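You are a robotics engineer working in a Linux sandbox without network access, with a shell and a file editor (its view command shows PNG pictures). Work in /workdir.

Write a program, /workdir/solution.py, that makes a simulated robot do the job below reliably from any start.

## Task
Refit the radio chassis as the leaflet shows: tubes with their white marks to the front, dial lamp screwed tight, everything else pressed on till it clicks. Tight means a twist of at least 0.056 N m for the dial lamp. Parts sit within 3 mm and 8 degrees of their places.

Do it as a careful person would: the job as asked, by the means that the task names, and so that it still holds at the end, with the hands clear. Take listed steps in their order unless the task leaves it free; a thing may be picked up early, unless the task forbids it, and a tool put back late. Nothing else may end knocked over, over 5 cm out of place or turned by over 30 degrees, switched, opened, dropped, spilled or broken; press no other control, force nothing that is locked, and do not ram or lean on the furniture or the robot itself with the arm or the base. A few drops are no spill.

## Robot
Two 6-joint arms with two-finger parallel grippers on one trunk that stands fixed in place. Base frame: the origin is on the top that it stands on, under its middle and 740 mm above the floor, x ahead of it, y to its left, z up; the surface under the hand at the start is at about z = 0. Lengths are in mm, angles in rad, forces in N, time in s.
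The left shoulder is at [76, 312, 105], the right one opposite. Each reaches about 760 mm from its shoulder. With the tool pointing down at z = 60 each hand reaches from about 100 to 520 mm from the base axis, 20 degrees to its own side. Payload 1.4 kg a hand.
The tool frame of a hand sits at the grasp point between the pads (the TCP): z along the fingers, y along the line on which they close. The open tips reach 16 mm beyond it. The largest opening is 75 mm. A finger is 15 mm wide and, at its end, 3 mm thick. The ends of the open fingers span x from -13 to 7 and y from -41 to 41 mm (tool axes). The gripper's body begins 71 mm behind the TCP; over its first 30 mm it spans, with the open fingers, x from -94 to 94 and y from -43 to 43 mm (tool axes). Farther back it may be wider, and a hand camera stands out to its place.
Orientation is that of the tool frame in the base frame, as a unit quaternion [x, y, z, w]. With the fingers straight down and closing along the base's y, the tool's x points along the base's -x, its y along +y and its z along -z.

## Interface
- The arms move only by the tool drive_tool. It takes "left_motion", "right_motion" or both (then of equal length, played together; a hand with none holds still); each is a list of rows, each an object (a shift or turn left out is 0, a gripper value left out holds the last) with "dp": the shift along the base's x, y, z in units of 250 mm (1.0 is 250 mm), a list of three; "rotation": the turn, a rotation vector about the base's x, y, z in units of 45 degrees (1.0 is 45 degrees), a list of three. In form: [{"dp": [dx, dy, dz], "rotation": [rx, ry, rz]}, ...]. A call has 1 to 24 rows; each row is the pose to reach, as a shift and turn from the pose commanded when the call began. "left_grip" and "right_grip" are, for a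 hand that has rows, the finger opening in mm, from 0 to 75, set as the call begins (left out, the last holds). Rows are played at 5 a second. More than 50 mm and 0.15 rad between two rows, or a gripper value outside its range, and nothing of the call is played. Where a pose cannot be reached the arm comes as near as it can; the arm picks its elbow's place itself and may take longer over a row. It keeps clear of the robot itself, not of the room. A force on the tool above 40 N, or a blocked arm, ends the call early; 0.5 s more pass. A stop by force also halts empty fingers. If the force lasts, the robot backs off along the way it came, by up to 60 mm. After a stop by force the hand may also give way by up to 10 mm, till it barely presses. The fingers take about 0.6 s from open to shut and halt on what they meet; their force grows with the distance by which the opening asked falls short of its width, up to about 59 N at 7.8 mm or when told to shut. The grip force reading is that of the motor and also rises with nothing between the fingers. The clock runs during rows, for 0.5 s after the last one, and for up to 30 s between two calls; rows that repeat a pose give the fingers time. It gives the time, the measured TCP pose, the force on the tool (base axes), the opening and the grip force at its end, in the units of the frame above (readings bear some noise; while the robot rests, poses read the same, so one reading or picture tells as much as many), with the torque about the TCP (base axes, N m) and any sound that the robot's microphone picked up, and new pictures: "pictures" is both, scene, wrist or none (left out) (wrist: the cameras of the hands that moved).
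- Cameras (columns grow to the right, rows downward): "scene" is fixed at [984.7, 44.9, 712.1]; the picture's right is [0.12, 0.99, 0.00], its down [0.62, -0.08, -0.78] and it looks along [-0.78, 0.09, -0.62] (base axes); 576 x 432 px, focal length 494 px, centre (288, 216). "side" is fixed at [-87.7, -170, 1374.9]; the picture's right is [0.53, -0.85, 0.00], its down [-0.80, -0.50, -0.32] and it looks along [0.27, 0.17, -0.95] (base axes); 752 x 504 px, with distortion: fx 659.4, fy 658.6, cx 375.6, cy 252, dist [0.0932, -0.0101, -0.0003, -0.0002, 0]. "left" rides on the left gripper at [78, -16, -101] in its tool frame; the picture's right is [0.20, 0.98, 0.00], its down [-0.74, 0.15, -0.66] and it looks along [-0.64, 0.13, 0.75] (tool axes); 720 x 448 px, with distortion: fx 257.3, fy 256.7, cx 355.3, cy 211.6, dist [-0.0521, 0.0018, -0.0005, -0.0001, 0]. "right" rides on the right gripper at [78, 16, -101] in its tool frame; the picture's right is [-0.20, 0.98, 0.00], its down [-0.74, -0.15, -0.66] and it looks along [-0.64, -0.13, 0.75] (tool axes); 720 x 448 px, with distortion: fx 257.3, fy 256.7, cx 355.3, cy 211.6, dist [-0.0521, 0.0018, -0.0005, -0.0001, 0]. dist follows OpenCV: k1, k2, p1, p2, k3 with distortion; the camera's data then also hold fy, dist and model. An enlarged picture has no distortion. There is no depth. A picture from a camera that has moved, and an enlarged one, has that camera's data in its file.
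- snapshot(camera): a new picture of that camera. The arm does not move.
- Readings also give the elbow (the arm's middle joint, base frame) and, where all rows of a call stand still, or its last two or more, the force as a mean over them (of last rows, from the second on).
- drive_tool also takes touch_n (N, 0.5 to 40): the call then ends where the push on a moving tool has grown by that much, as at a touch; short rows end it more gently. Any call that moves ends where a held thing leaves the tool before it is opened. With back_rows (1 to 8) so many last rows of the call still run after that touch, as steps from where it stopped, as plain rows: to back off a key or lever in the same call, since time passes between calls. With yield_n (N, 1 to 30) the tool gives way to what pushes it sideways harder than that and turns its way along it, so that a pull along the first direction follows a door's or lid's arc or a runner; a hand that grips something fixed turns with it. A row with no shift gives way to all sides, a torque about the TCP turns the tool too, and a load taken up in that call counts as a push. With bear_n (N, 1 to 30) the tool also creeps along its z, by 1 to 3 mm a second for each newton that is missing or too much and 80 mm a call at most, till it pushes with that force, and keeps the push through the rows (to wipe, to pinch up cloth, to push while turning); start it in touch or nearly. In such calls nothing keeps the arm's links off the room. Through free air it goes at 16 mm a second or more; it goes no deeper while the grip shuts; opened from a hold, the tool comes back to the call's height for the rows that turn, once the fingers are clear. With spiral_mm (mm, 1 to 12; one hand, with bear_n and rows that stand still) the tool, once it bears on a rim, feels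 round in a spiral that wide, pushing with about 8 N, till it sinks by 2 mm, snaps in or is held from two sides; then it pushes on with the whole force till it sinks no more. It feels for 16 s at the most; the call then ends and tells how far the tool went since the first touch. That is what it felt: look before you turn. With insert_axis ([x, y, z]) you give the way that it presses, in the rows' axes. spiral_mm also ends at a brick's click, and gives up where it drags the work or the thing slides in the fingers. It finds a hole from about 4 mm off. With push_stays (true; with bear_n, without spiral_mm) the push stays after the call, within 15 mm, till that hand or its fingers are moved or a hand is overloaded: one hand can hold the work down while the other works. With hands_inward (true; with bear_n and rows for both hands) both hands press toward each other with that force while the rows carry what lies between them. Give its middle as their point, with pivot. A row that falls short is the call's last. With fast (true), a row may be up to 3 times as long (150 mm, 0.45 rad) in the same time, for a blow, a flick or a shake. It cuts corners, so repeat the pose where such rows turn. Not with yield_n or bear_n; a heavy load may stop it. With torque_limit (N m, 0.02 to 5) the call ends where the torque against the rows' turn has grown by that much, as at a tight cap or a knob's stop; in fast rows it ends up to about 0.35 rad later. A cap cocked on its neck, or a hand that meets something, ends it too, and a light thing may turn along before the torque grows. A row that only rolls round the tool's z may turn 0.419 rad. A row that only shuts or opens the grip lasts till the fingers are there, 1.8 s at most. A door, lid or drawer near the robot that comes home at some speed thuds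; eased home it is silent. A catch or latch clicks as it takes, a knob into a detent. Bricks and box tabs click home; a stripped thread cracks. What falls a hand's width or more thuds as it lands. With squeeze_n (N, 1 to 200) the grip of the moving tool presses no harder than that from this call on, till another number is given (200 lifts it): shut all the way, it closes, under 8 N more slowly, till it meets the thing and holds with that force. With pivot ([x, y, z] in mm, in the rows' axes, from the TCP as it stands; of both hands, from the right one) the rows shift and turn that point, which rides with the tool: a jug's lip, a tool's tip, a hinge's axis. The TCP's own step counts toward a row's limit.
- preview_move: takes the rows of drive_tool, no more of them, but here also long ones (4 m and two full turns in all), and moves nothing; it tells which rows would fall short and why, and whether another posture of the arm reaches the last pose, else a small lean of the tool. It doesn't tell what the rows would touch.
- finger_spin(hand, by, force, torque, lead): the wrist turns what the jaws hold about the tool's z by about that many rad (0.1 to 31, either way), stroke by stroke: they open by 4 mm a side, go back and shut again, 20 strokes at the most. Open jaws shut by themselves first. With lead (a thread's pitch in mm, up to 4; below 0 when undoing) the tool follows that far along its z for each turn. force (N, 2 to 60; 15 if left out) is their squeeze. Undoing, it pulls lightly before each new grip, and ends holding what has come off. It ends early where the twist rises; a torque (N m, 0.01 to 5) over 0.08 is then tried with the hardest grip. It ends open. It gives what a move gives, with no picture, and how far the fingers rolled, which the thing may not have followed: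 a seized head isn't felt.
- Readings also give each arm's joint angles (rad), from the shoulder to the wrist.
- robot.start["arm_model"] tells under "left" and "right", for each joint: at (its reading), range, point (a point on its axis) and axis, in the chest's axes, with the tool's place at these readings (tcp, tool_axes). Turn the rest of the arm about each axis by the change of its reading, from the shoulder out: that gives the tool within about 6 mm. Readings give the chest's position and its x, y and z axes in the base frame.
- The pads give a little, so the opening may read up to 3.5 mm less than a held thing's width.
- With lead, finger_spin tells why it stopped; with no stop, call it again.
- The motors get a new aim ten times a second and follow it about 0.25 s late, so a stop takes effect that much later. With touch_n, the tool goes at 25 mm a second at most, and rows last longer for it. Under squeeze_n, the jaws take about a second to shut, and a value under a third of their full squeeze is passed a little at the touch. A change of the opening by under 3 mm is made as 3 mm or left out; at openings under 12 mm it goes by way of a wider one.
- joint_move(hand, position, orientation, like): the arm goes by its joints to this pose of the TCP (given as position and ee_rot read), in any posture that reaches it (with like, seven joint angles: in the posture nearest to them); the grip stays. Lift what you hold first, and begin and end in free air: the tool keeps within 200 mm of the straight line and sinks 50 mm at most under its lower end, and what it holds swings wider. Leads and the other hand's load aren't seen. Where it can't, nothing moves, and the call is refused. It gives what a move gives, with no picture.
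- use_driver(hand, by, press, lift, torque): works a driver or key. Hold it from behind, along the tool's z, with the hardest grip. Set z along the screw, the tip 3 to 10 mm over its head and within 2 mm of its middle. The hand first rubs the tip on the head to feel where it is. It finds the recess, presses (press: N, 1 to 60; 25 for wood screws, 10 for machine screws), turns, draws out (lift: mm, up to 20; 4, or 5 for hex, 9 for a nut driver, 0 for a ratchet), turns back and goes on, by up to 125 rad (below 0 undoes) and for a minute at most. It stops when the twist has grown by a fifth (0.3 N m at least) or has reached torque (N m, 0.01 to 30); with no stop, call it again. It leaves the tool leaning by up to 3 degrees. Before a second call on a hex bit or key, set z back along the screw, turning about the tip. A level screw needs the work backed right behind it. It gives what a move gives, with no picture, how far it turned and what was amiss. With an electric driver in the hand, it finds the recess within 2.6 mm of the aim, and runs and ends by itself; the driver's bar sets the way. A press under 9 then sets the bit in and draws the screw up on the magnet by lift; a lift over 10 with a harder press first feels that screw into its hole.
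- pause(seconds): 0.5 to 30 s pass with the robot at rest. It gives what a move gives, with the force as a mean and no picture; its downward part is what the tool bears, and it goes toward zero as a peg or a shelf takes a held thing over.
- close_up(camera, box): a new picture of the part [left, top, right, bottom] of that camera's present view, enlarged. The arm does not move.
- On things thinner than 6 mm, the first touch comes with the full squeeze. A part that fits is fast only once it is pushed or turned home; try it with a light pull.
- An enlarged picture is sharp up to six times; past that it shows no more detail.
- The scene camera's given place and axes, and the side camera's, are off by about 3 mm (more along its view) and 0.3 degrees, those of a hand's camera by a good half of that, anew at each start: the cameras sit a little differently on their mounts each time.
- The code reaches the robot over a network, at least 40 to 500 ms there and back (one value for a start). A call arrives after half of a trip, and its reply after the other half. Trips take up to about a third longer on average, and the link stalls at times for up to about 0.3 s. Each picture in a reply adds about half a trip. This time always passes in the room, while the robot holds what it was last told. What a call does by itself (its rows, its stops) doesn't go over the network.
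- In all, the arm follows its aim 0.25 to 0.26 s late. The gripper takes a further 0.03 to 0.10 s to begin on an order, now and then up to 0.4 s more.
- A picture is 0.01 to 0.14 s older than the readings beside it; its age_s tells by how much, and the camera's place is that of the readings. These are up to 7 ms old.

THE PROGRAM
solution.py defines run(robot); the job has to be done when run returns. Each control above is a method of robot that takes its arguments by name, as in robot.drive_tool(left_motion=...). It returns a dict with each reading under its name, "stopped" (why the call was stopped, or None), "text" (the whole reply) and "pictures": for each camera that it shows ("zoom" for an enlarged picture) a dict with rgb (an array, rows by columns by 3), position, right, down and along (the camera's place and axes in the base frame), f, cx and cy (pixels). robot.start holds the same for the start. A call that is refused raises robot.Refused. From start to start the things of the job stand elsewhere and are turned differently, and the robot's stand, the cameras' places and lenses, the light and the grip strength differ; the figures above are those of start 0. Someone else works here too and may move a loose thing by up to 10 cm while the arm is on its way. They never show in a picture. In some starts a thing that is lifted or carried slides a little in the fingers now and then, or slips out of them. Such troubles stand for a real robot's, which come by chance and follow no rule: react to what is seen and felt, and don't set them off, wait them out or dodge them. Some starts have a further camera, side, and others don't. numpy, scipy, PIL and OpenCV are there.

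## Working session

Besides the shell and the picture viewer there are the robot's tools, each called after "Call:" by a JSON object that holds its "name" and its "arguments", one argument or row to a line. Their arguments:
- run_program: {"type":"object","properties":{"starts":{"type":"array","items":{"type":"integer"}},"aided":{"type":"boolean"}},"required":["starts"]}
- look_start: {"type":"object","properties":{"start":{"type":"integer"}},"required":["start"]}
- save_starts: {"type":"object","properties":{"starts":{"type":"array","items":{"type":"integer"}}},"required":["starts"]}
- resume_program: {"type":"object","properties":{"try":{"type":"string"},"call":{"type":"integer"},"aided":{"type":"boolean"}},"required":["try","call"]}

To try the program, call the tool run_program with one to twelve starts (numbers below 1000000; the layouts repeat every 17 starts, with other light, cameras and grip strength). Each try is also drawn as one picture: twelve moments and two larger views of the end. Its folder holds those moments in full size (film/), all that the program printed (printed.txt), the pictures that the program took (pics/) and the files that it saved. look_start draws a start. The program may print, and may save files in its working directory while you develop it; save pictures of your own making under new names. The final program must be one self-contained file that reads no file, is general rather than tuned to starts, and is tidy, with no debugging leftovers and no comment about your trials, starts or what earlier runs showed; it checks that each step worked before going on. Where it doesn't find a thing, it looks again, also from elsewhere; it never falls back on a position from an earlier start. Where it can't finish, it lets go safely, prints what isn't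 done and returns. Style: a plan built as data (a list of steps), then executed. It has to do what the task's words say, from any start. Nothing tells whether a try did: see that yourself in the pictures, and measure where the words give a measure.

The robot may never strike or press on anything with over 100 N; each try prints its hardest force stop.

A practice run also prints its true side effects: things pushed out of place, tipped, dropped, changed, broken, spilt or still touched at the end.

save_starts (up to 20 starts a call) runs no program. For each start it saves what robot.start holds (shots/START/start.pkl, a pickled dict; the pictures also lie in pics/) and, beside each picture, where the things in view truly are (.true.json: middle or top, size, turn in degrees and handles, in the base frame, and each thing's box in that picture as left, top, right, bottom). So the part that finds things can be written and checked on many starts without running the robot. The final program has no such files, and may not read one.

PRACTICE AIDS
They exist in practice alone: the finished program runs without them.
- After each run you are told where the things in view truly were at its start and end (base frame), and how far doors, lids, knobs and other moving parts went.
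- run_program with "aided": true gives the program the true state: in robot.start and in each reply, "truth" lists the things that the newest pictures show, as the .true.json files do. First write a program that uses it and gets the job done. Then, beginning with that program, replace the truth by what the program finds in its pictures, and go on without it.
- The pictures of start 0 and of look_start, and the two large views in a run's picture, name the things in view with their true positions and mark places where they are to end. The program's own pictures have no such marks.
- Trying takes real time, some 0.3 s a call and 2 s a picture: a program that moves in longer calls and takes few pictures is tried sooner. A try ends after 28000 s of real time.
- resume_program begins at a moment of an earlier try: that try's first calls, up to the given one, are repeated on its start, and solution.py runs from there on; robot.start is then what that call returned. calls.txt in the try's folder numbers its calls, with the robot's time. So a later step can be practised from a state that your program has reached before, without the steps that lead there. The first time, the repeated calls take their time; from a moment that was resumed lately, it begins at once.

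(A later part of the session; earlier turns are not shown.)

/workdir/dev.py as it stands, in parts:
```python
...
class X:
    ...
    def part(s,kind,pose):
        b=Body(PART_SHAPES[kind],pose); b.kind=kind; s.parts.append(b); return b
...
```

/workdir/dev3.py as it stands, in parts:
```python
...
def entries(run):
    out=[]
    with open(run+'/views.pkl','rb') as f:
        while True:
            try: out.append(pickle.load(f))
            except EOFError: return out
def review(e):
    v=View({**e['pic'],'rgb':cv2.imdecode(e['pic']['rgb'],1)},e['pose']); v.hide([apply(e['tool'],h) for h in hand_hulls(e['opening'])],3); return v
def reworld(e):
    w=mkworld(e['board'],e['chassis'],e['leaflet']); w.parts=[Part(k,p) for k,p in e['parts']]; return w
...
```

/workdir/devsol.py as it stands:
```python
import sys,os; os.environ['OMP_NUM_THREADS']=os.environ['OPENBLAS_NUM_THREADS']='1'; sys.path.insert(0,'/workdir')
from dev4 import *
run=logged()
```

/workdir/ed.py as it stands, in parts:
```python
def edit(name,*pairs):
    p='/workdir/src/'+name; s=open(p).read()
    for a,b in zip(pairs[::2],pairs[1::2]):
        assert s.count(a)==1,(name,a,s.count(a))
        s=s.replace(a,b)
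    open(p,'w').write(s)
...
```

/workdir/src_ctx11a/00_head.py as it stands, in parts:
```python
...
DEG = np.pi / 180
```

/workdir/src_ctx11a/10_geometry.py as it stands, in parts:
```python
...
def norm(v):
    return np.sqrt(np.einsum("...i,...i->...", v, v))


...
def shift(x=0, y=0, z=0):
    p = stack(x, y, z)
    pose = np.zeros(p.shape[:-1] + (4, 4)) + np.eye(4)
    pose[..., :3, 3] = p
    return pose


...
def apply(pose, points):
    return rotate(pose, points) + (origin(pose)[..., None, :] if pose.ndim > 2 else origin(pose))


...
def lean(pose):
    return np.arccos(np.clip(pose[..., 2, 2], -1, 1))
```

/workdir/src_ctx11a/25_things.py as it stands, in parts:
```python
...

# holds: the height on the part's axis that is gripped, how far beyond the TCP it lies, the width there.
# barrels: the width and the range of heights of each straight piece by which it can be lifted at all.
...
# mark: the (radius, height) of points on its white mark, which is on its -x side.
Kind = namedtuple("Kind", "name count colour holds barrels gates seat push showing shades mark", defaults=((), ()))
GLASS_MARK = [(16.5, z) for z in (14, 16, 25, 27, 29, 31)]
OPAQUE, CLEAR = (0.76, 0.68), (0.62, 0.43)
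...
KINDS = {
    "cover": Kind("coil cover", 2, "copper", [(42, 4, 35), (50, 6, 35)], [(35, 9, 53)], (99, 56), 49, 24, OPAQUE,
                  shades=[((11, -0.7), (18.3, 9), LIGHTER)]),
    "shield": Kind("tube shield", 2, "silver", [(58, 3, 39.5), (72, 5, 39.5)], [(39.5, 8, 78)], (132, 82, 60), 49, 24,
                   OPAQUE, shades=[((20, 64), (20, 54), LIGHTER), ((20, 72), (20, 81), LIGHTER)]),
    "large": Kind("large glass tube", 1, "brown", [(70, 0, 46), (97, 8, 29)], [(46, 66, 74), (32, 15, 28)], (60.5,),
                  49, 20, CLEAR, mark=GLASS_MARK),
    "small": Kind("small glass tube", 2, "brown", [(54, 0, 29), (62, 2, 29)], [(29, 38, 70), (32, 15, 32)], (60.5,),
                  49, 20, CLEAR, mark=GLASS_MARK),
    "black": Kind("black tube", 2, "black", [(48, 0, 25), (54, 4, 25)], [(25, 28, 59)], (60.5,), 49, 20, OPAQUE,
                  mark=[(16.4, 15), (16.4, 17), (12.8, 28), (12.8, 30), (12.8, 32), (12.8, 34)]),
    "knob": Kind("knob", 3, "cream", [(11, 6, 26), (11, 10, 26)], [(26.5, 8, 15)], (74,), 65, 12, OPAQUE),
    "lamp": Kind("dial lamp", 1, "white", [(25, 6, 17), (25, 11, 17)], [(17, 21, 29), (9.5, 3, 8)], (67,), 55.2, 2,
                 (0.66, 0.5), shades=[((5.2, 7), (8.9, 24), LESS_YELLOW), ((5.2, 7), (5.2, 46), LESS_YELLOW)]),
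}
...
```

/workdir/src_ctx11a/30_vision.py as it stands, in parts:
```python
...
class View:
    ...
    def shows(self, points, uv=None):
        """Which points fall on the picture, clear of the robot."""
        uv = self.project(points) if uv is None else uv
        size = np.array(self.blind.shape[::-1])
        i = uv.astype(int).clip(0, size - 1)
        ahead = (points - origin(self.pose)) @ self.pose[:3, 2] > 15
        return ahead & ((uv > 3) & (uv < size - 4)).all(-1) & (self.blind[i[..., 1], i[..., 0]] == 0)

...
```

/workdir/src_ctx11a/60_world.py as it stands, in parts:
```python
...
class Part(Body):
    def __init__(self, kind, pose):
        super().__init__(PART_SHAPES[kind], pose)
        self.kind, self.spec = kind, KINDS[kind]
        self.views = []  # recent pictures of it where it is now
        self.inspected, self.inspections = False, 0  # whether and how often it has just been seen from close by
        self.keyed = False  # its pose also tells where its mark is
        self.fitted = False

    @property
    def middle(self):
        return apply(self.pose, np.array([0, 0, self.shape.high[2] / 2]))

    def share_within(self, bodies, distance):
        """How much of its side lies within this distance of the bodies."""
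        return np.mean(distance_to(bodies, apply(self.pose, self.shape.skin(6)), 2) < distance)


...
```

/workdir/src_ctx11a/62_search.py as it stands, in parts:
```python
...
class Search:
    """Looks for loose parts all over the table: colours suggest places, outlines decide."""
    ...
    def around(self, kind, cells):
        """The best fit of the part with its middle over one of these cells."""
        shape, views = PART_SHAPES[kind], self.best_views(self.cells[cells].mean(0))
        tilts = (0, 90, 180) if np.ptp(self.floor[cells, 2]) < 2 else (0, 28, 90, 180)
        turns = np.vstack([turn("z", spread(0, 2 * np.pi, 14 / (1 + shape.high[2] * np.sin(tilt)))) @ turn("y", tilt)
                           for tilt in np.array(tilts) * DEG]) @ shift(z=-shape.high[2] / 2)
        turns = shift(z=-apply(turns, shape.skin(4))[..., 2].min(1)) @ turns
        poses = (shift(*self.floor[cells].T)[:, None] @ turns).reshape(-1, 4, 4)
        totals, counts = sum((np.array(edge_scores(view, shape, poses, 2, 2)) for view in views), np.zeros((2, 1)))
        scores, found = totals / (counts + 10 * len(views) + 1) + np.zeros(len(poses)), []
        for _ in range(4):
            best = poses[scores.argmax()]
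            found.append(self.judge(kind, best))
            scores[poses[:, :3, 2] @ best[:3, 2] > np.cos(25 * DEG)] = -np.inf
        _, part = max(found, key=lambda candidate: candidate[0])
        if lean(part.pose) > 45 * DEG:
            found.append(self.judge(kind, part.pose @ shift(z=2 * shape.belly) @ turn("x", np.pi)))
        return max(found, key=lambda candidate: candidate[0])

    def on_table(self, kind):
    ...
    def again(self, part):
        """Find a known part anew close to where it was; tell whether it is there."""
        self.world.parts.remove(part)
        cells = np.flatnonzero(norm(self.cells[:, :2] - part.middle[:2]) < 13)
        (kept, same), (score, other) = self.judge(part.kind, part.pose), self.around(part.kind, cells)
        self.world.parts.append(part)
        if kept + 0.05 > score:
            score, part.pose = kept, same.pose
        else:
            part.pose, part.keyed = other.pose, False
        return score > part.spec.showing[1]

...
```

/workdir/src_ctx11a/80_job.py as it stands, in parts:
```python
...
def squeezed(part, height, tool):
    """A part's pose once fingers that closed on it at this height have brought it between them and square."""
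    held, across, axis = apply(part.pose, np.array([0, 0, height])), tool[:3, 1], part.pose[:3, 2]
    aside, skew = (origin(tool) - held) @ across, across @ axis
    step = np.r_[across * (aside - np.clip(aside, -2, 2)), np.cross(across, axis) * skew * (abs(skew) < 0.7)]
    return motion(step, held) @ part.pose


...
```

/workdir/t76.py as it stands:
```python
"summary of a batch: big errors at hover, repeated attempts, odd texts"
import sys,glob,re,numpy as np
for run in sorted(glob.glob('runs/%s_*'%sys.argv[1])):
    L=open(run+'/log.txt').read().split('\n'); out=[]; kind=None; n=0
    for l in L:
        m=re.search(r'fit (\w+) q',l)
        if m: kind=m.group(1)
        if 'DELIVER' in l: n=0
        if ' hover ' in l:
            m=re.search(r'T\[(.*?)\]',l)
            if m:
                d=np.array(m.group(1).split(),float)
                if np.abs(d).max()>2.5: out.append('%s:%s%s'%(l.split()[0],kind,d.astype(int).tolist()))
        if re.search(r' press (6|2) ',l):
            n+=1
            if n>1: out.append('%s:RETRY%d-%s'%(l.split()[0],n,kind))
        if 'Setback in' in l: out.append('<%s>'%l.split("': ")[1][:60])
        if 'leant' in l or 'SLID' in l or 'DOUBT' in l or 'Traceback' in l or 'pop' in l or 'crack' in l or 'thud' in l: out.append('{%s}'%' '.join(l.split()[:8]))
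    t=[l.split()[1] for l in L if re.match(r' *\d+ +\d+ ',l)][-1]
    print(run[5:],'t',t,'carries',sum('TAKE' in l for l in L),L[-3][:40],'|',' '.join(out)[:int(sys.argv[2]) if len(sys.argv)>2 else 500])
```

```bash
cd /workdir && cat > t96.py <<'E'
"search after a drop with the recorded views"
from dev4 import *
import sys
for run,kind,a,b in [('028_start139','large',204,212),('028_start143','large',105,114),('028_start141','black',177,184),('028_start138','black',98,102),('028_start140','small',106,119),('028_start140','lamp',55,59)]:
    E=[e for e in entries('runs/'+run) if a<=e['n']<=b]; 
    for n in range(1,len(E)+1):
        w=reworld(E[0]); w.dropped={kind}; V=[review(e) for e in E[:n]]; s=Search(w,V)
        T=[t for e in E[:n] for t in e['truth'] if kind in t['name']]; out=[]
        old=Search.around
        def around(self,k,cells):
            sc,p=old(self,k,cells); out.append('%.2f@%s/%.0f'%(sc,p.middle.round().astype(int).tolist(),lean(p.pose)/DEG)); return sc,p
        Search.around=around; s.on_table(kind); Search.around=old
        print(run[-3:],kind,n,out,sorted({(tuple(t['centre']),t['tilt']) for t in T}) if n==len(E) else '')
E
python3 t96.py
python3 - <<'E'
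import sys; sys.path.insert(0,'/workdir')
from ed import *
edit('25_things.py',
'''# holds: the height''','''# colour: the name of the colour by which it is sought; patch: the height on its axis around which that shows.
# holds: the height''',
'"name count colour holds barrels gates seat push showing shades mark", defaults=((), ()))','"name count colour patch holds barrels gates seat push showing shades mark",\n                  defaults=((), ()))',
'''"copper", [(42, 4, 35), (50, 6, 35)], [(35, 9, 53)], (99, 56), 49, 24, OPAQUE,
                  shades''','''"copper", 31, [(42, 4, 35), (50, 6, 35)], [(35, 9, 53)], (99, 56), 49, 24, OPAQUE,
                  shades''',
'''"silver", [(58, 3, 39.5), (72, 5, 39.5)], [(39.5, 8, 78)], (132, 82, 60), 49, 24,
                   OPAQUE, shades''','''"silver", 44.5, [(58, 3, 39.5), (72, 5, 39.5)], [(39.5, 8, 78)], (132, 82, 60),
                   49, 24, OPAQUE, shades''',
'''"brown", [(70, 0, 46), (97, 8, 29)], [(46, 66, 74), (32, 15, 28)], (60.5,),
                  49,''','''"brown", 22, [(70, 0, 46), (97, 8, 29)], [(46, 66, 74), (32, 15, 28)],
                  (60.5,), 49,''',
'''"brown", [(54, 0, 29), (62, 2, 29)], [(29, 38, 70), (32, 15, 32)], (60.5,),
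                  49,''','''"brown", 22, [(54, 0, 29), (62, 2, 29)], [(29, 38, 70), (32, 15, 32)],
                  (60.5,), 49,''',
'"black", [(48','"black", 32, [(48','"cream", [(11','"cream", 10, [(11',
'''"white", [(25, 6, 17), (25, 11, 17)], [(17, 21, 29), (9.5, 3, 8)], (67,), 55.2, 2,
                 (0.66, 0.5), shades''','''"white", 20.5, [(25, 6, 17), (25, 11, 17)], [(17, 21, 29), (9.5, 3, 8)], (67,), 55.2,
                 2, (0.66, 0.5), shades''')
edit('62_search.py','with its middle over one of these cells','with its patch of colour over one of these cells',
'@ shift(z=-shape.high[2] / 2)\n        turns','@ shift(z=-KINDS[kind].patch)\n        turns',
'norm(self.cells[:, :2] - part.middle[:2]) < 13','norm((self.cells - part.on_axis(part.spec.patch))[:, :2]) < 13')
edit('60_world.py','''    @property
    def middle(self):
        return apply(self.pose, np.array([0, 0, self.shape.high[2] / 2]))
''','''    def on_axis(self, height):
        return apply(self.pose, np.array([0, 0, height]))

    @property
    def middle(self):
        return self.on_axis(self.shape.high[2] / 2)
''')
edit('80_job.py','apply(part.pose, np.array([0, 0, height])), tool','part.on_axis(height), tool')
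E
python3 build.py; echo; python3 t96.py
```

```text
139 large 1 ['0.61@[430, 495, 77]/5', '0.00@[676, 715, 23]/91', '0.00@[459, 372, 59]/35'] 
139 large 2 ['0.56@[434, 496, 77]/6', '0.00@[676, 715, 23]/91'] 
139 large 3 ['0.59@[436, 496, 60]/5', '0.00@[674, 718, 23]/87'] [((473.0, 498.0, 29.0), 108)]
143 large 1 ['0.50@[460, 404, 59]/27', '0.57@[455, 360, 33]/90'] 
143 large 2 ['0.52@[461, 379, 59]/23', '0.47@[473, 355, 29]/82'] 
143 large 3 ['0.49@[462, 398, 57]/22', '0.55@[458, 359, 31]/79', '0.00@[511, 636, 22]/91', '0.00@[511, 636, 22]/91'] [((498.0, 386.0, 23.0), 95)]
141 black 1 ['0.00@[399, 376, 25]/93', '0.00@[397, 328, 24]/91', '0.44@[396, 387, 39]/27'] 
141 black 2 ['0.00@[400, 370, 23]/93', '0.00@[405, 409, 23]/93', '0.00@[398, 329, 23]/93', '0.00@[114, 297, 16]/81'] [((358.0, 346.0, 44.0), 0), ((359.0, 388.0, 55.0), 0)]
138 black 1 ['0.88@[394, 478, 24]/90', '0.00@[403, 365, 25]/85', '0.00@[394, 431, 38]/33', '0.00@[356, 325, 39]/29'] [((362.0, 443.0, 44.0), 0), ((391.0, 480.0, 38.0), 95)]
140 small 1 [] 
140 small 2 [] 
140 small 3 ['0.73@[465, 371, 15]/90'] [((365.0, 435.0, 53.0), 0), ((466.0, 372.0, 16.0), 93)]
140 lamp 1 ['0.00@[331, 701, 9]/92', '0.58@[200, 284, 17]/91', '0.48@[335, 713, 13]/90', '0.80@[198, 401, 17]/96'] [((211.0, 403.0, 46.0), 0)]

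139 large 1 ['0.51@[444, 513, 60]/27', '0.00@[672, 672, 24]/86', '0.00@[438, 395, 59]/29'] 
139 large 2 ['0.71@[428, 491, 58]/30', '0.00@[672, 672, 24]/86'] 
139 large 3 ['0.61@[429, 497, 60]/28', '0.00@[667, 673, 22]/89'] [((473.0, 498.0, 29.0), 108)]
143 large 1 ['0.62@[458, 361, 32]/98', '0.56@[445, 299, 59]/27'] 
143 large 2 ['0.62@[504, 387, 25]/95', '0.00@[499, 361, 30]/86'] 
143 large 3 ['0.66@[505, 387, 22]/94', '0.00@[498, 361, 31]/90', '0.00@[510, 636, 22]/93', '0.00@[551, 637, 23]/90'] [((498.0, 386.0, 23.0), 95)]
141 black 1 ['0.00@[399, 376, 25]/93', '0.00@[397, 328, 24]/91', '0.44@[396, 387, 39]/27'] 
141 black 2 ['0.00@[400, 370, 23]/94', '0.00@[405, 409, 23]/93', '0.49@[398, 330, 23]/90', '0.00@[114, 297, 16]/81'] [((358.0, 346.0, 44.0), 0), ((359.0, 388.0, 55.0), 0)]
138 black 1 ['0.88@[394, 478, 24]/90', '0.00@[403, 365, 25]/84', '0.00@[394, 431, 38]/33', '0.00@[356, 325, 39]/29'] [((362.0, 443.0, 44.0), 0), ((391.0, 480.0, 38.0), 95)]
140 small 1 [] 
140 small 2 [] 
140 small 3 ['0.75@[465, 370, 15]/92'] [((365.0, 435.0, 53.0), 0), ((466.0, 372.0, 16.0), 93)]
140 lamp 1 ['0.00@[331, 701, 9]/92', '0.58@[200, 284, 17]/91', '0.48@[335, 713, 13]/90', '0.80@[198, 401, 17]/96'] [((211.0, 403.0, 46.0), 0)]
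```

```bash
cd /workdir && awk 'length>120' src/*.py; python3 t47.py 026_start121 026_start126 026_start133 028_start140 2>&1 | cut -c1-420; cp devsol.py solution.py
```

```text
tart121 cov 1.11 cov 1.12 shi 0.73!(d7 l94/90) shi 1.05 shi 0.65!(d39 l178/90) larR 0.68 smaR 0.71 smaR 0.71 blaR 0.99 blaR 1.05 kno 1.08 kno 1.01 kno 1.01 kno 0.65!(d137 l89/0) kno 0.53!(d160 l88/0) lamR 0.86 MISS {'shield': 1}
tart126 cov 0.98 cov 0.92 cov 0.42!(d44 l87/79) cov 0.32!(d54 l160/79) shi 1.11 shi 1.14 larR 0.66 smaR 0.63 smaR 0.69 blaR 1.00 blaR 1.06 kno 0.97 kno 0.90 kno 0.39!(d325 l160/0) lamR 0.80 MISS {'knob': 1}
tart133 cov 1.11 cov 1.00 shi 0.99 shi 0.95 shi 0.59!(d296 l30/90) larR 0.66 smaR 0.69 smaR 0.69 blaR 0.98 blaR 0.96 kno 1.04 kno 1.05 kno 1.00 kno 0.48!(d311 l171/0) kno 0.54!(d316 l177/0) kno 0.46!(d310 l169/0) lamR 0.84 MISS {}
tart140 cov 1.02 cov 1.04 cov 0.50!(d51 l83/90) shi 1.08 shi 0.58!(d14 l88/89) shi 0.56!(d673 l96/101) shi 0.56!(d673 l96/101) larR 0.69 smaR 0.72 smaR 0.69 blaR 1.03 blaR 1.05 kno 1.03 kno 1.00 kno 0.97 kno 0.77!(d175 l96/0) lamR 0.90 MISS {'shield': 1}
```

Call:
{"name": "run_program", "arguments": {
  "starts": [2006,2007,2009,2010,2011,2013,2015,2016,2017,2018,2020,2022],
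  "aided": true
}}

```text
start 2006: the program ran to its end; ended at 611 s after 219 calls; force stops 0; side effects: none; picture: runs/029_start2006/film.png
truly, at the start (base frame, mm): radio chassis middle [329.0, 128.0, 57.0], turned -86.0 degrees; large glass tube middle [382.0, 497.0, 67.0], turned -88.0 degrees; small glass tube middle [385.0, 432.0, 53.0], turned -68.0 degrees; small glass tube middle [387.0, 368.0, 53.0], turned -103.0 degrees; black metal tube middle [307.0, 495.0, 44.0], turned -113.0 degrees; black metal tube middle [310.0, 430.0, 44.0], turned -78.0 degrees; silver tube shield middle [202.0, -103.0, 28.0], turned 85.0 degrees; silver tube shield middle [403.0, -254.0, 29.0], turned 79.0 degrees; copper coil cover middle [506.0, 66.0, 18.0], turned 6.0 degrees; copper coil cover middle [357.0, -179.0, 27.0], turned -25.0 degrees; cream knob middle [421.0, -144.0, 19.0], turned -178.0 degrees; cream knob middle [186.0, -289.0, 13.0], turned 97.0 degrees; cream knob middle [235.0, -230.0, 19.0], turned 77.0 degrees; dial lamp middle [266.0, 408.0, 17.0], turned 30.0 degrees; brown felt board middle [321.0, 125.0, 13.0], turned -88.0 degrees; radio leaflet middle [617.0, 8.0, 133.0], turned -93.0 degrees
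truly, at the end (base frame, mm): radio chassis middle [329.0, 128.0, 57.0], turned -86.0 degrees; large glass tube middle [382.0, 497.0, 67.0], turned -88.0 degrees; small glass tube middle [385.0, 432.0, 53.0], turned -68.0 degrees; small glass tube middle [387.0, 368.0, 53.0], turned -103.0 degrees; black metal tube middle [307.0, 495.0, 44.0], turned -113.0 degrees; black metal tube middle [310.0, 430.0, 44.0], turned -78.0 degrees; silver tube shield middle [227.0, -100.0, 54.0], turned 166.0 degrees; silver tube shield middle [403.0, -254.0, 29.0], turned 79.0 degrees; copper coil cover middle [506.0, 66.0, 18.0], turned 6.0 degrees; copper coil cover middle [357.0, -179.0, 27.0], turned -25.0 degrees; cream knob middle [421.0, -144.0, 19.0], turned -178.0 degrees; cream knob middle [259.0, -322.0, 13.0], turned -90.0 degrees; cream knob middle [235.0, -230.0, 19.0], turned 77.0 degrees; dial lamp middle [266.0, 408.0, 17.0], turned 31.0 degrees; brown felt board middle [321.0, 125.0, 13.0], turned -88.0 degrees
20 setbacks | Not done: put down what is still held. | real 1136 cpu 198

start 2007: the program ran to its end; ended at 1441 s after 792 calls; force stops 0; side effects: none; picture: runs/029_start2007/film.png
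truly, at the start (base frame, mm): radio chassis middle [359.0, 127.0, 57.0], turned -89.0 degrees; large glass tube middle [418.0, 498.0, 67.0], turned -89.0 degrees; small glass tube middle [419.0, 433.0, 53.0], turned -69.0 degrees; small glass tube middle [420.0, 368.0, 53.0], turned -104.0 degrees; black metal tube middle [343.0, 497.0, 44.0], turned -114.0 degrees; black metal tube middle [344.0, 432.0, 44.0], turned -79.0 degrees; silver tube shield middle [474.0, -249.0, 28.0], turned 48.0 degrees; silver tube shield middle [349.0, -279.0, 29.0], turned 53.0 degrees; copper coil cover middle [229.0, 16.0, 27.0], turned -76.0 degrees; copper coil cover middle [339.0, -117.0, 27.0], turned 103.0 degrees; cream knob middle [432.0, -181.0, 19.0], turned 109.0 degrees; cream knob middle [263.0, -214.0, 19.0], turned 42.0 degrees; cream knob middle [122.0, -188.0, 10.0], turned 159.0 degrees; dial lamp middle [269.0, 406.0, 33.0], turned -89.0 degrees; brown felt board middle [347.0, 127.0, 13.0], turned -89.0 degrees; radio leaflet middle [608.0, 92.0, 133.0], turned -88.0 degrees
truly, at the end (base frame, mm): radio chassis middle [359.0, 128.0, 57.0], turned -89.0 degrees; large glass tube middle [416.0, 200.0, 105.0], turned -89.0 degrees; small glass tube middle [416.0, 140.0, 91.0], turned -89.0 degrees; small glass tube middle [352.0, 2.0, 92.0], turned -90.0 degrees; black metal tube middle [418.0, 30.0, 82.0], turned -89.0 degrees; black metal tube middle [333.0, 267.0, 82.0], turned -89.0 degrees; silver tube shield middle [417.0, 140.0, 94.0], turned 145.0 degrees; silver tube shield middle [352.0, 3.0, 94.0], turned -179.0 degrees; copper coil cover middle [419.0, -24.0, 80.0], turned -63.0 degrees; copper coil cover middle [418.0, 84.0, 80.0], turned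 104.0 degrees; cream knob middle [288.0, 192.0, 75.0], turned 46.0 degrees; cream knob middle [289.0, 122.0, 75.0], turned -157.0 degrees; cream knob middle [290.0, 52.0, 75.0], turned -154.0 degrees; dial lamp middle [346.0, 213.0, 75.0], turned -89.0 degrees; brown felt board middle [347.0, 127.0, 13.0], turned -89.0 degrees
3 setbacks | The radio is refitted. | real 2814 cpu 182

start 2009: the program ran to its end; ended at 1118 s after 617 calls; force stops 1, the hardest at 60 N; side effects: none; picture: runs/029_start2009/film.png
truly, at the start (base frame, mm): radio chassis middle [352.0, 130.0, 57.0], turned -90.0 degrees; large glass tube middle [415.0, 500.0, 67.0], turned -90.0 degrees; small glass tube middle [415.0, 435.0, 53.0], turned -70.0 degrees; small glass tube middle [415.0, 370.0, 53.0], turned -105.0 degrees; black metal tube middle [340.0, 500.0, 44.0], turned -115.0 degrees; black metal tube middle [340.0, 435.0, 44.0], turned -80.0 degrees; silver tube shield middle [346.0, -98.0, 29.0], turned -1.0 degrees; silver tube shield middle [598.0, -127.0, 20.0], turned -177.0 degrees; copper coil cover middle [398.0, -268.0, 27.0], turned -45.0 degrees; copper coil cover middle [296.0, -213.0, 27.0], turned -39.0 degrees; cream knob middle [200.0, -98.0, 16.0], turned -153.0 degrees; cream knob middle [259.0, -278.0, 19.0], turned 46.0 degrees; cream knob middle [215.0, -200.0, 19.0], turned -133.0 degrees; dial lamp middle [265.0, 410.0, 33.0], turned -90.0 degrees; brown felt board middle [340.0, 130.0, 13.0], turned -90.0 degrees
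truly, at the end (base frame, mm): radio chassis middle [352.0, 131.0, 57.0], turned -90.0 degrees; large glass tube middle [410.0, 203.0, 105.0], turned -90.0 degrees; small glass tube middle [410.0, 143.0, 91.0], turned -90.0 degrees; small glass tube middle [345.0, 6.0, 91.0], turned -90.0 degrees; black metal tube middle [410.0, 33.0, 82.0], turned -90.0 degrees; black metal tube middle [328.0, 271.0, 82.0], turned -90.0 degrees; silver tube shield middle [382.0, -99.0, 29.0], turned -2.0 degrees; silver tube shield middle [598.0, -127.0, 20.0], turned -177.0 degrees; copper coil cover middle [410.0, 87.0, 80.0], turned 142.0 degrees; copper coil cover middle [323.0, -76.0, 27.0], turned -86.0 degrees; cream knob middle [200.0, -98.0, 15.0], turned -153.0 degrees; cream knob middle [259.0, -278.0, 19.0], turned 46.0 degrees; cream knob middle [215.0, -200.0, 19.0], turned -133.0 degrees; dial lamp middle [340.0, 216.0, 75.0], turned -90.0 degrees; brown felt board middle [340.0, 130.0, 13.0], turned -90.0 degrees
20 setbacks | Not done: put down what is still held. | real 2617 cpu 272

start 2010: the program ran to its end; ended at 1169 s after 698 calls; force stops 0; side effects: none; picture: runs/029_start2010/film.png
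truly, at the start (base frame, mm): radio chassis middle [301.0, 131.0, 57.0], turned -90.0 degrees; large glass tube middle [365.0, 500.0, 67.0], turned -90.0 degrees; small glass tube middle [365.0, 435.0, 53.0], turned -70.0 degrees; small glass tube middle [365.0, 370.0, 53.0], turned -105.0 degrees; black metal tube middle [290.0, 500.0, 44.0], turned -115.0 degrees; black metal tube middle [290.0, 435.0, 44.0], turned -80.0 degrees; silver tube shield middle [428.0, -83.0, 27.0], turned 50.0 degrees; silver tube shield middle [346.0, -270.0, 29.0], turned -16.0 degrees; copper coil cover middle [421.0, -224.0, 27.0], turned 135.0 degrees; copper coil cover middle [358.0, -95.0, 27.0], turned 39.0 degrees; cream knob middle [190.0, -120.0, 19.0], turned 160.0 degrees; cream knob middle [186.0, -253.0, 19.0], turned 86.0 degrees; cream knob middle [78.0, -150.0, 10.0], turned 4.0 degrees; dial lamp middle [215.0, 410.0, 33.0], turned -90.0 degrees; brown felt board middle [290.0, 130.0, 13.0], turned -90.0 degrees
truly, at the end (base frame, mm): radio chassis middle [302.0, 131.0, 57.0], turned -90.0 degrees; large glass tube middle [359.0, 203.0, 105.0], turned -90.0 degrees; small glass tube middle [359.0, 143.0, 91.0], turned -90.0 degrees; small glass tube middle [293.0, 5.0, 91.0], turned -90.0 degrees; black metal tube middle [360.0, 33.0, 82.0], turned -90.0 degrees; black metal tube middle [276.0, 270.0, 82.0], turned -90.0 degrees; silver tube shield middle [360.0, 143.0, 94.0], turned -176.0 degrees; silver tube shield middle [294.0, 5.0, 94.0], turned -45.0 degrees; copper coil cover middle [360.0, 87.0, 80.0], turned -61.0 degrees; copper coil cover middle [360.0, -21.0, 80.0], turned 70.0 degrees; cream knob middle [231.0, 195.0, 75.0], turned 101.0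 degrees; cream knob middle [232.0, 125.0, 75.0], turned 176.0 degrees; cream knob middle [232.0, 55.0, 75.0], turned -27.0 degrees; dial lamp middle [289.0, 215.0, 75.0], turned 136.0 degrees; brown felt board middle [290.0, 130.0, 13.0], turned -90.0 degrees
0 setbacks | The radio is refitted. | real 2418 cpu 149

start 2011: the program ran to its end; ended at 1064 s after 649 calls; force stops 0; side effects: none; picture: runs/029_start2011/film.png
truly, at the start (base frame, mm): radio chassis middle [354.0, 40.0, 57.0], turned -93.0 degrees; large glass tube middle [436.0, 407.0, 67.0], turned -93.0 degrees; small glass tube middle [433.0, 342.0, 53.0], turned -73.0 degrees; small glass tube middle [429.0, 277.0, 53.0], turned -108.0 degrees; black metal tube middle [361.0, 410.0, 44.0], turned -118.0 degrees; black metal tube middle [358.0, 346.0, 44.0], turned -83.0 degrees; silver tube shield middle [443.0, -264.0, 29.0], turned -167.0 degrees; silver tube shield middle [438.0, -348.0, 28.0], turned -115.0 degrees; copper coil cover middle [331.0, -340.0, 27.0], turned -164.0 degrees; copper coil cover middle [336.0, -208.0, 27.0], turned 143.0 degrees; cream knob middle [231.0, -178.0, 19.0], turned -126.0 degrees; cream knob middle [217.0, -257.0, 19.0], turned -159.0 degrees; cream knob middle [205.0, -380.0, 17.0], turned 153.0 degrees; dial lamp middle [282.0, 324.0, 33.0], turned -93.0 degrees; brown felt board middle [342.0, 41.0, 13.0], turned -93.0 degrees; radio leaflet middle [621.0, 7.0, 133.0], turned -92.0 degrees
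truly, at the end (base frame, mm): radio chassis middle [354.0, 40.0, 57.0], turned -93.0 degrees; large glass tube middle [415.0, 109.0, 105.0], turned -93.0 degrees; small glass tube middle [339.0, -84.0, 91.0], turned -93.0 degrees; small glass tube middle [412.0, 49.0, 91.0], turned -93.0 degrees; black metal tube middle [337.0, 181.0, 82.0], turned -93.0 degrees; black metal tube middle [406.0, -60.0, 82.0], turned -93.0 degrees; silver tube shield middle [413.0, 49.0, 94.0], turned -114.0 degrees; silver tube shield middle [340.0, -84.0, 94.0], turned -34.0 degrees; copper coil cover middle [404.0, -114.0, 80.0], turned -93.0 degrees; copper coil cover middle [410.0, -7.0, 80.0], turned 148.0 degrees; cream knob middle [280.0, -31.0, 75.0], turned 126.0 degrees; cream knob middle [284.0, 39.0, 75.0], turned 138.0 degrees; cream knob middle [288.0, 109.0, 75.0], turned -77.0 degrees; dial lamp middle [347.0, 126.0, 75.0], turned 102.0 degrees
0 setbacks | The radio is refitted. | real 2292 cpu 129

start 2013: the program ran to its end; ended at 1217 s after 701 calls; force stops 0; side effects: none; picture: runs/029_start2013/film.png
truly, at the start (base frame, mm): radio chassis middle [355.0, 34.0, 57.0], turned -91.0 degrees; large glass tube middle [424.0, 402.0, 67.0], turned -91.0 degrees; small glass tube middle [423.0, 337.0, 53.0], turned -71.0 degrees; small glass tube middle [422.0, 272.0, 53.0], turned -106.0 degrees; black metal tube middle [349.0, 404.0, 44.0], turned -116.0 degrees; black metal tube middle [348.0, 339.0, 44.0], turned -81.0 degrees; silver tube shield middle [386.0, -379.0, 28.0], turned 2.0 degrees; silver tube shield middle [453.0, -299.0, 29.0], turned 50.0 degrees; copper coil cover middle [345.0, -209.0, 27.0], turned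 113.0 degrees; copper coil cover middle [203.0, -396.0, 24.0], turned -138.0 degrees; cream knob middle [349.0, -307.0, 19.0], turned 101.0 degrees; cream knob middle [199.0, -263.0, 16.0], turned -11.0 degrees; cream knob middle [261.0, -330.0, 19.0], turned -91.0 degrees; dial lamp middle [273.0, 315.0, 33.0], turned -91.0 degrees; brown felt board middle [343.0, 34.0, 13.0], turned -91.0 degrees; radio leaflet middle [620.0, -21.0, 133.0], turned -91.0 degrees
truly, at the end (base frame, mm): radio chassis middle [355.0, 34.0, 57.0], turned -91.0 degrees; large glass tube middle [416.0, 105.0, 105.0], turned -91.0 degrees; small glass tube middle [412.0, 45.0, 91.0], turned -91.0 degrees; small glass tube middle [344.0, -91.0, 92.0], turned -91.0 degrees; black metal tube middle [334.0, 174.0, 82.0], turned -91.0 degrees; black metal tube middle [410.0, -65.0, 82.0], turned -91.0 degrees; silver tube shield middle [345.0, -91.0, 94.0], turned -121.0 degrees; silver tube shield middle [413.0, 45.0, 94.0], turned 138.0 degrees; copper coil cover middle [410.0, -119.0, 80.0], turned 155.0 degrees; copper coil cover middle [412.0, -11.0, 80.0], turned -93.0 degrees; cream knob middle [285.0, 30.0, 75.0], turned -97.0 degrees; cream knob middle [284.0, -40.0, 75.0], turned 171.0 degrees; cream knob middle [286.0, 100.0, 75.0], turned -20.0 degrees; dial lamp middle [344.0, 119.0, 75.0], turned -166.0 degrees
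0 setbacks | The radio is refitted. | real 2527 cpu 150

start 2015: the program ran to its end; ended at 1809 s after 891 calls; force stops 1, the hardest at 40 N; side effects: none; picture: runs/029_start2015/film.png
truly, at the start (base frame, mm): radio chassis middle [350.0, 102.0, 57.0], turned -90.0 degrees; large glass tube middle [411.0, 473.0, 67.0], turned -90.0 degrees; small glass tube middle [411.0, 408.0, 53.0], turned -70.0 degrees; small glass tube middle [412.0, 343.0, 53.0], turned -105.0 degrees; black metal tube middle [336.0, 472.0, 44.0], turned -115.0 degrees; black metal tube middle [336.0, 407.0, 44.0], turned -80.0 degrees; silver tube shield middle [211.0, 64.0, 29.0], turned -97.0 degrees; silver tube shield middle [457.0, -126.0, 29.0], turned 175.0 degrees; copper coil cover middle [403.0, -150.0, 27.0], turned 3.0 degrees; copper coil cover middle [418.0, -297.0, 27.0], turned 25.0 degrees; cream knob middle [286.0, -213.0, 19.0], turned 30.0 degrees; cream knob middle [254.0, -313.0, 19.0], turned 77.0 degrees; cream knob middle [202.0, -229.0, 17.0], turned 39.0 degrees; dial lamp middle [262.0, 382.0, 33.0], turned -90.0 degrees; brown felt board middle [338.0, 102.0, 13.0], turned -90.0 degrees
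truly, at the end (base frame, mm): radio chassis middle [350.0, 101.0, 57.0], turned -89.0 degrees; large glass tube middle [407.0, 174.0, 105.0], turned -90.0 degrees; small glass tube middle [408.0, 114.0, 91.0], turned -89.0 degrees; small glass tube middle [343.0, -24.0, 91.0], turned -90.0 degrees; black metal tube middle [408.0, 4.0, 82.0], turned -89.0 degrees; black metal tube middle [324.0, 241.0, 82.0], turned -89.0 degrees; silver tube shield middle [408.0, 114.0, 94.0], turned -151.0 degrees; silver tube shield middle [343.0, -24.0, 94.0], turned -90.0 degrees; copper coil cover middle [409.0, -50.0, 80.0], turned 61.0 degrees; copper coil cover middle [408.0, 58.0, 80.0], turned -131.0 degrees; cream knob middle [279.0, 166.0, 75.0], turned 60.0 degrees; cream knob middle [280.0, 96.0, 75.0], turned 142.0 degrees; cream knob middle [281.0, 26.0, 75.0], turned 124.0 degrees; dial lamp middle [337.0, 186.0, 75.0], turned 136.0 degrees; brown felt board middle [338.0, 102.0, 13.0], turned -90.0 degrees
3 setbacks | The radio is refitted. | real 3407 cpu 248

start 2016: the program ran to its end; ended at 1241 s after 769 calls; force stops 0; side effects: none; picture: runs/029_start2016/film.png
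truly, at the start (base frame, mm): radio chassis middle [357.0, 149.0, 57.0], turned -90.0 degrees; large glass tube middle [421.0, 519.0, 67.0], turned -90.0 degrees; small glass tube middle [421.0, 454.0, 53.0], turned -70.0 degrees; small glass tube middle [421.0, 389.0, 53.0], turned -105.0 degrees; black metal tube middle [346.0, 519.0, 44.0], turned -115.0 degrees; black metal tube middle [346.0, 454.0, 44.0], turned -80.0 degrees; silver tube shield middle [473.0, -249.0, 28.0], turned -108.0 degrees; silver tube shield middle [278.0, -96.0, 29.0], turned -56.0 degrees; copper coil cover middle [214.0, -66.0, 27.0], turned -107.0 degrees; copper coil cover middle [368.0, -220.0, 27.0], turned 119.0 degrees; cream knob middle [203.0, 209.0, 15.0], turned 124.0 degrees; cream knob middle [135.0, -209.0, 10.0], turned 26.0 degrees; cream knob middle [243.0, -215.0, 19.0], turned -19.0 degrees; dial lamp middle [302.0, 436.0, 17.0], turned -158.0 degrees; brown felt board middle [345.0, 149.0, 13.0], turned -90.0 degrees; radio leaflet middle [611.0, 93.0, 133.0], turned -89.0 degrees
truly, at the end (base frame, mm): radio chassis middle [357.0, 149.0, 57.0], turned -90.0 degrees; large glass tube middle [415.0, 222.0, 105.0], turned -90.0 degrees; small glass tube middle [415.0, 162.0, 91.0], turned -90.0 degrees; small glass tube middle [349.0, 25.0, 91.0], turned -90.0 degrees; black metal tube middle [415.0, 51.0, 82.0], turned -90.0 degrees; black metal tube middle [333.0, 289.0, 82.0], turned -90.0 degrees; silver tube shield middle [349.0, 24.0, 94.0], turned -150.0 degrees; silver tube shield middle [415.0, 161.0, 94.0], turned -104.0 degrees; copper coil cover middle [415.0, 105.0, 80.0], turned -17.0 degrees; copper coil cover middle [415.0, -3.0, 80.0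], turned 56.0 degrees; cream knob middle [287.0, 215.0, 75.0], turned -53.0 degrees; cream knob middle [287.0, 75.0, 75.0], turned 38.0 degrees; cream knob middle [287.0, 145.0, 75.0], turned -87.0 degrees; dial lamp middle [345.0, 234.0, 75.0], turned -41.0 degrees; brown felt board middle [345.0, 149.0, 13.0], turned -90.0 degrees
0 setbacks | The radio is refitted. | real 2586 cpu 150

start 2017: the program ran to its end; ended at 1449 s after 754 calls; force stops 0; side effects: none; picture: runs/029_start2017/film.png
truly, at the start (base frame, mm): radio chassis middle [361.0, 100.0, 57.0], turned -90.0 degrees; large glass tube middle [421.0, 471.0, 67.0], turned -90.0 degrees; small glass tube middle [421.0, 406.0, 53.0], turned -70.0 degrees; small glass tube middle [422.0, 341.0, 53.0], turned -105.0 degrees; black metal tube middle [346.0, 470.0, 44.0], turned -115.0 degrees; black metal tube middle [346.0, 405.0, 44.0], turned -80.0 degrees; silver tube shield middle [475.0, -137.0, 28.0], turned 77.0 degrees; silver tube shield middle [265.0, -126.0, 29.0], turned 145.0 degrees; copper coil cover middle [428.0, -263.0, 27.0], turned 102.0 degrees; copper coil cover middle [221.0, 37.0, 27.0], turned 64.0 degrees; cream knob middle [351.0, -133.0, 19.0], turned -139.0 degrees; cream knob middle [149.0, -241.0, 10.0], turned -8.0 degrees; cream knob middle [118.0, -180.0, 10.0], turned 61.0 degrees; dial lamp middle [302.0, 360.0, 17.0], turned -142.0 degrees; brown felt board middle [349.0, 100.0, 13.0], turned -90.0 degrees; radio leaflet middle [613.0, 152.0, 133.0], turned -87.0 degrees
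truly, at the end (base frame, mm): radio chassis middle [361.0, 101.0, 57.0], turned -90.0 degrees; large glass tube middle [418.0, 173.0, 105.0], turned -90.0 degrees; small glass tube middle [418.0, 113.0, 91.0], turned -89.0 degrees; small glass tube middle [353.0, -24.0, 91.0], turned -90.0 degrees; black metal tube middle [419.0, 3.0, 82.0], turned -90.0 degrees; black metal tube middle [335.0, 241.0, 82.0], turned -90.0 degrees; silver tube shield middle [354.0, -24.0, 94.0], turned -117.0 degrees; silver tube shield middle [419.0, 113.0, 94.0], turned 171.0 degrees; copper coil cover middle [420.0, -51.0, 80.0], turned 130.0 degrees; copper coil cover middle [419.0, 57.0, 80.0], turned -74.0 degrees; cream knob middle [291.0, 95.0, 75.0], turned -169.0 degrees; cream knob middle [291.0, 25.0, 75.0], turned 172.0 degrees; cream knob middle [290.0, 165.0, 75.0], turned 76.0 degrees; dial lamp middle [348.0, 186.0, 75.0], turned 166.0 degrees
0 setbacks | The radio is refitted. | real 2686 cpu 158

start 2018: the program ran to its end; ended at 1412 s after 759 calls; force stops 0; side effects: none; picture: runs/029_start2018/film.png
truly, at the start (base frame, mm): radio chassis middle [302.0, 180.0, 57.0], turned -90.0 degrees; large glass tube middle [365.0, 550.0, 67.0], turned -90.0 degrees; small glass tube middle [365.0, 485.0, 53.0], turned -70.0 degrees; small glass tube middle [365.0, 420.0, 53.0], turned -105.0 degrees; black metal tube middle [290.0, 550.0, 44.0], turned -115.0 degrees; black metal tube middle [290.0, 485.0, 44.0], turned -80.0 degrees; silver tube shield middle [171.0, -33.0, 29.0], turned 146.0 degrees; silver tube shield middle [305.0, -215.0, 29.0], turned -77.0 degrees; copper coil cover middle [163.0, 53.0, 27.0], turned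 17.0 degrees; copper coil cover middle [374.0, -86.0, 27.0], turned 23.0 degrees; cream knob middle [273.0, -44.0, 19.0], turned -127.0 degrees; cream knob middle [213.0, -212.0, 19.0], turned 170.0 degrees; cream knob middle [59.0, -142.0, 10.0], turned -119.0 degrees; dial lamp middle [215.0, 460.0, 33.0], turned -90.0 degrees; brown felt board middle [290.0, 180.0, 13.0], turned -90.0 degrees; radio leaflet middle [572.0, 110.0, 133.0], turned -90.0 degrees
truly, at the end (base frame, mm): radio chassis middle [302.0, 180.0, 57.0], turned -90.0 degrees; large glass tube middle [360.0, 252.0, 105.0], turned -90.0 degrees; small glass tube middle [360.0, 192.0, 92.0], turned -90.0 degrees; small glass tube middle [294.0, 55.0, 91.0], turned -90.0 degrees; black metal tube middle [360.0, 82.0, 82.0], turned -90.0 degrees; black metal tube middle [278.0, 320.0, 82.0], turned -90.0 degrees; silver tube shield middle [294.0, 55.0, 94.0], turned 104.0 degrees; silver tube shield middle [360.0, 192.0, 94.0], turned -157.0 degrees; copper coil cover middle [360.0, 136.0, 80.0], turned -145.0 degrees; copper coil cover middle [360.0, 28.0, 80.0], turned -46.0 degrees; cream knob middle [232.0, 245.0, 75.0], turned -36.0 degrees; cream knob middle [232.0, 105.0, 75.0], turned 113.0 degrees; cream knob middle [232.0, 175.0, 75.0], turned -136.0 degrees; dial lamp middle [290.0, 265.0, 75.0], turned 77.0 degrees; brown felt board middle [290.0, 180.0, 13.0], turned -90.0 degrees
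2 setbacks | The radio is refitted. | real 2801 cpu 174

start 2020: the program ran to its end; ended at 1223 s after 717 calls; force stops 0; side effects: none; picture: runs/029_start2020/film.png
truly, at the start (base frame, mm): radio chassis middle [352.0, 180.0, 57.0], turned -90.0 degrees; large glass tube middle [415.0, 550.0, 67.0], turned -90.0 degrees; small glass tube middle [415.0, 485.0, 53.0], turned -70.0 degrees; small glass tube middle [415.0, 420.0, 53.0], turned -105.0 degrees; black metal tube middle [340.0, 550.0, 44.0], turned -115.0 degrees; black metal tube middle [340.0, 485.0, 44.0], turned -80.0 degrees; silver tube shield middle [375.0, -251.0, 27.0], turned -40.0 degrees; silver tube shield middle [300.0, -137.0, 29.0], turned 150.0 degrees; copper coil cover middle [398.0, -132.0, 27.0], turned 134.0 degrees; copper coil cover middle [455.0, -192.0, 27.0], turned 59.0 degrees; cream knob middle [211.0, 150.0, 19.0], turned -11.0 degrees; cream knob middle [131.0, -120.0, 10.0], turned 154.0 degrees; cream knob middle [265.0, -185.0, 19.0], turned -90.0 degrees; dial lamp middle [265.0, 460.0, 33.0], turned -90.0 degrees; brown felt board middle [340.0, 180.0, 13.0], turned -90.0 degrees; radio leaflet middle [611.0, 233.0, 133.0], turned -90.0 degrees
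truly, at the end (base frame, mm): radio chassis middle [352.0, 180.0, 57.0], turned -90.0 degrees; large glass tube middle [409.0, 252.0, 105.0], turned -90.0 degrees; small glass tube middle [409.0, 192.0, 91.0], turned -90.0 degrees; small glass tube middle [343.0, 55.0, 91.0], turned -90.0 degrees; black metal tube middle [410.0, 82.0, 82.0], turned -90.0 degrees; black metal tube middle [327.0, 320.0, 82.0], turned -90.0 degrees; silver tube shield middle [344.0, 55.0, 94.0], turned -119.0 degrees; silver tube shield middle [410.0, 192.0, 94.0], turned 74.0 degrees; copper coil cover middle [410.0, 28.0, 80.0], turned -147.0 degrees; copper coil cover middle [410.0, 136.0, 80.0], turned 76.0 degrees; cream knob middle [282.0, 245.0, 75.0], turned 169.0 degrees; cream knob middle [282.0, 175.0, 75.0], turned 34.0 degrees; cream knob middle [282.0, 105.0, 75.0], turned -118.0 degrees; dial lamp middle [340.0, 265.0, 75.0], turned 150.0 degrees; brown felt board middle [340.0, 180.0, 13.0], turned -90.0 degrees
0 setbacks | The radio is refitted. | real 2460 cpu 155

start 2022: the program ran to its end; ended at 1234 s after 718 calls; force stops 1, the hardest at 40 N; side effects: none; picture: runs/029_start2022/film.png
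truly, at the start (base frame, mm): radio chassis middle [369.0, 42.0, 57.0], turned -90.0 degrees; large glass tube middle [431.0, 412.0, 67.0], turned -90.0 degrees; small glass tube middle [431.0, 347.0, 53.0], turned -70.0 degrees; small glass tube middle [431.0, 282.0, 53.0], turned -105.0 degrees; black metal tube middle [356.0, 412.0, 44.0], turned -115.0 degrees; black metal tube middle [356.0, 347.0, 44.0], turned -80.0 degrees; silver tube shield middle [422.0, -210.0, 29.0], turned 30.0 degrees; silver tube shield middle [452.0, -348.0, 29.0], turned 16.0 degrees; copper coil cover middle [344.0, -210.0, 27.0], turned -26.0 degrees; copper coil cover middle [260.0, -199.0, 27.0], turned 84.0 degrees; cream knob middle [384.0, -357.0, 19.0], turned 69.0 degrees; cream knob middle [148.0, -280.0, 10.0], turned -6.0 degrees; cream knob middle [203.0, -373.0, 10.0], turned 32.0 degrees; dial lamp middle [281.0, 322.0, 33.0], turned -90.0 degrees; brown felt board middle [357.0, 42.0, 13.0], turned -90.0 degrees; radio leaflet middle [612.0, -31.0, 133.0], turned -88.0 degrees
truly, at the end (base frame, mm): radio chassis middle [369.0, 42.0, 57.0], turned -90.0 degrees; large glass tube middle [427.0, 114.0, 105.0], turned -90.0 degrees; small glass tube middle [426.0, 54.0, 91.0], turned -90.0 degrees; small glass tube middle [360.0, -83.0, 92.0], turned -90.0 degrees; black metal tube middle [344.0, 182.0, 82.0], turned -90.0 degrees; black metal tube middle [427.0, -56.0, 82.0], turned -90.0 degrees; silver tube shield middle [427.0, 54.0, 94.0], turned -106.0 degrees; silver tube shield middle [361.0, -83.0, 94.0], turned -164.0 degrees; copper coil cover middle [427.0, -110.0, 80.0], turned -126.0 degrees; copper coil cover middle [427.0, -2.0, 80.0], turned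 97.0 degrees; cream knob middle [299.0, 37.0, 75.0], turned 84.0 degrees; cream knob middle [299.0, -33.0, 75.0], turned 173.0 degrees; cream knob middle [299.0, 107.0, 75.0], turned 177.0 degrees; dial lamp middle [357.0, 127.0, 75.0], turned -90.0 degrees
0 setbacks | The radio is refitted. | real 2477 cpu 165
```

```bash
cd /workdir && cp final_v1.py solution.py; python3 t76.py 029; grep -l UNEXPECTED runs/029*/log.txt; python3 t94.py 029
```

```text
029_start2006 t 607 carries 11 Not done: put down what is still held. | <no hand can get at the dial lamp.> <no hand can get at the dial lamp.> <no hand can get at the dial lamp.> <no hand can get at the dial lamp.> <no hand can get at the dial lamp.> <no hand can get at the dial lamp.> <no hand can get at the dial lamp.> <no hand can get at the dial lamp.> <the fingers did not close on the dial lamp.> <there is no place in reach for the dial lamp.> <there is no place in reach for the dial lamp.> <there is no place in reach for the dial lamp.> <there is no place in 
029_start2007 t 1434 carries 21 The radio is refitted. | <the dial lamp is not where it was.> {385 716 SLID [-10.5 0.2 41.3] [ 0.1} 390:cover[2, -1, -4] <the knob is not where it was.> <the knob is not where it was.>
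029_start2009 t 1112 carries 10 Not done: put down what is still held. | <stopped in row 6 (right hand): the held thing left the tool;> 471:cover[-1, -1, -3] 473:RETRY2-cover 480:cover[1, -2, -3] 488:cover[2, -3, -2] 490:RETRY3-cover 504:cover[2, -4, -2] 506:RETRY4-cover {513 842 SLID [ 4.3 -0.1 -6.6] [-0.} 521:cover[1, -1, -3] 527:cover[2, -3, -2] 529:RETRY5-cover 545:cover[2, -5, -3] 552:cover[3, -11, 3] 554:RETRY6-cover <the coil cover did not go home.> {579 920 SLID [ 5.6 0.6 -29.9] [-0.1} <stopped in row 4 (right hand): the force on the tool passed > <there is n
029_start2010 t 1164 carries 18 The radio is refitted. | 
029_start2011 t 1060 carries 16 The radio is refitted. | 589:RETRY2-knob
029_start2013 t 1208 carries 18 The radio is refitted. | 554:shield[-2, -3, 0] 612:RETRY2-shield
029_start2015 t 1801 carries 24 The radio is refitted. | 323:small[0, -1, -3] 385:cover[0, 2, -7] <the coil cover is not where it was.> 434:cover[-1, -1, -6] <the coil cover is not where it was.> 696:shield[-2, 5, -39] 707:shield[0, 15, -36] {709 1487 [drive_tool] the left forearm leant on} 709:RETRY2-shield 719:shield[2, 24, -31] {721 1504 [drive_tool] the left forearm leant on} 721:RETRY3-shield {727 1511 SLID [-3.3 0.4 -2.5] [ 0.1} 730:shield[7, 23, -11] 732:RETRY4-shield <the knob is not where it was.>
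029_start2016 t 1236 carries 20 The radio is refitted. | 121:lamp[-8, 4, 0] 358:RETRY2-black 730:knob[3, 1, -2]
029_start2017 t 1438 carries 19 The radio is refitted. | {603 1171 SLID [17.6 2.1 30.6] [-0.4 20.}
029_start2018 t 1406 carries 20 The radio is refitted. | 290:RETRY2-black <there is no free path.> <stopped in row 5 (right hand): the held thing left the tool;>
029_start2020 t 1218 carries 18 The radio is refitted. | 383:cover[-3, 1, -1]
029_start2022 t 1224 carries 18 The radio is refitted. | 
029_start2009 40 115.9 silver tube shield [346. -98.  29.] -> [361. -99.  29.] d 15
029_start2009 40 115.9 copper coil cover [ 398. -268.   27.] -> [ 414. -264.   27.] d 16
029_start2009 42 117.9 silver tube shield [363. -99.  29.] -> [382. -99.  29.] d 19
029_start2016 30 98.1 silver tube shield [278. -96.  29.] -> [347. -86.  29.] d 70
029_start2018 590 1102.3 cream knob [273. -44.  19.] -> [195. -88.  19.] d 90
```

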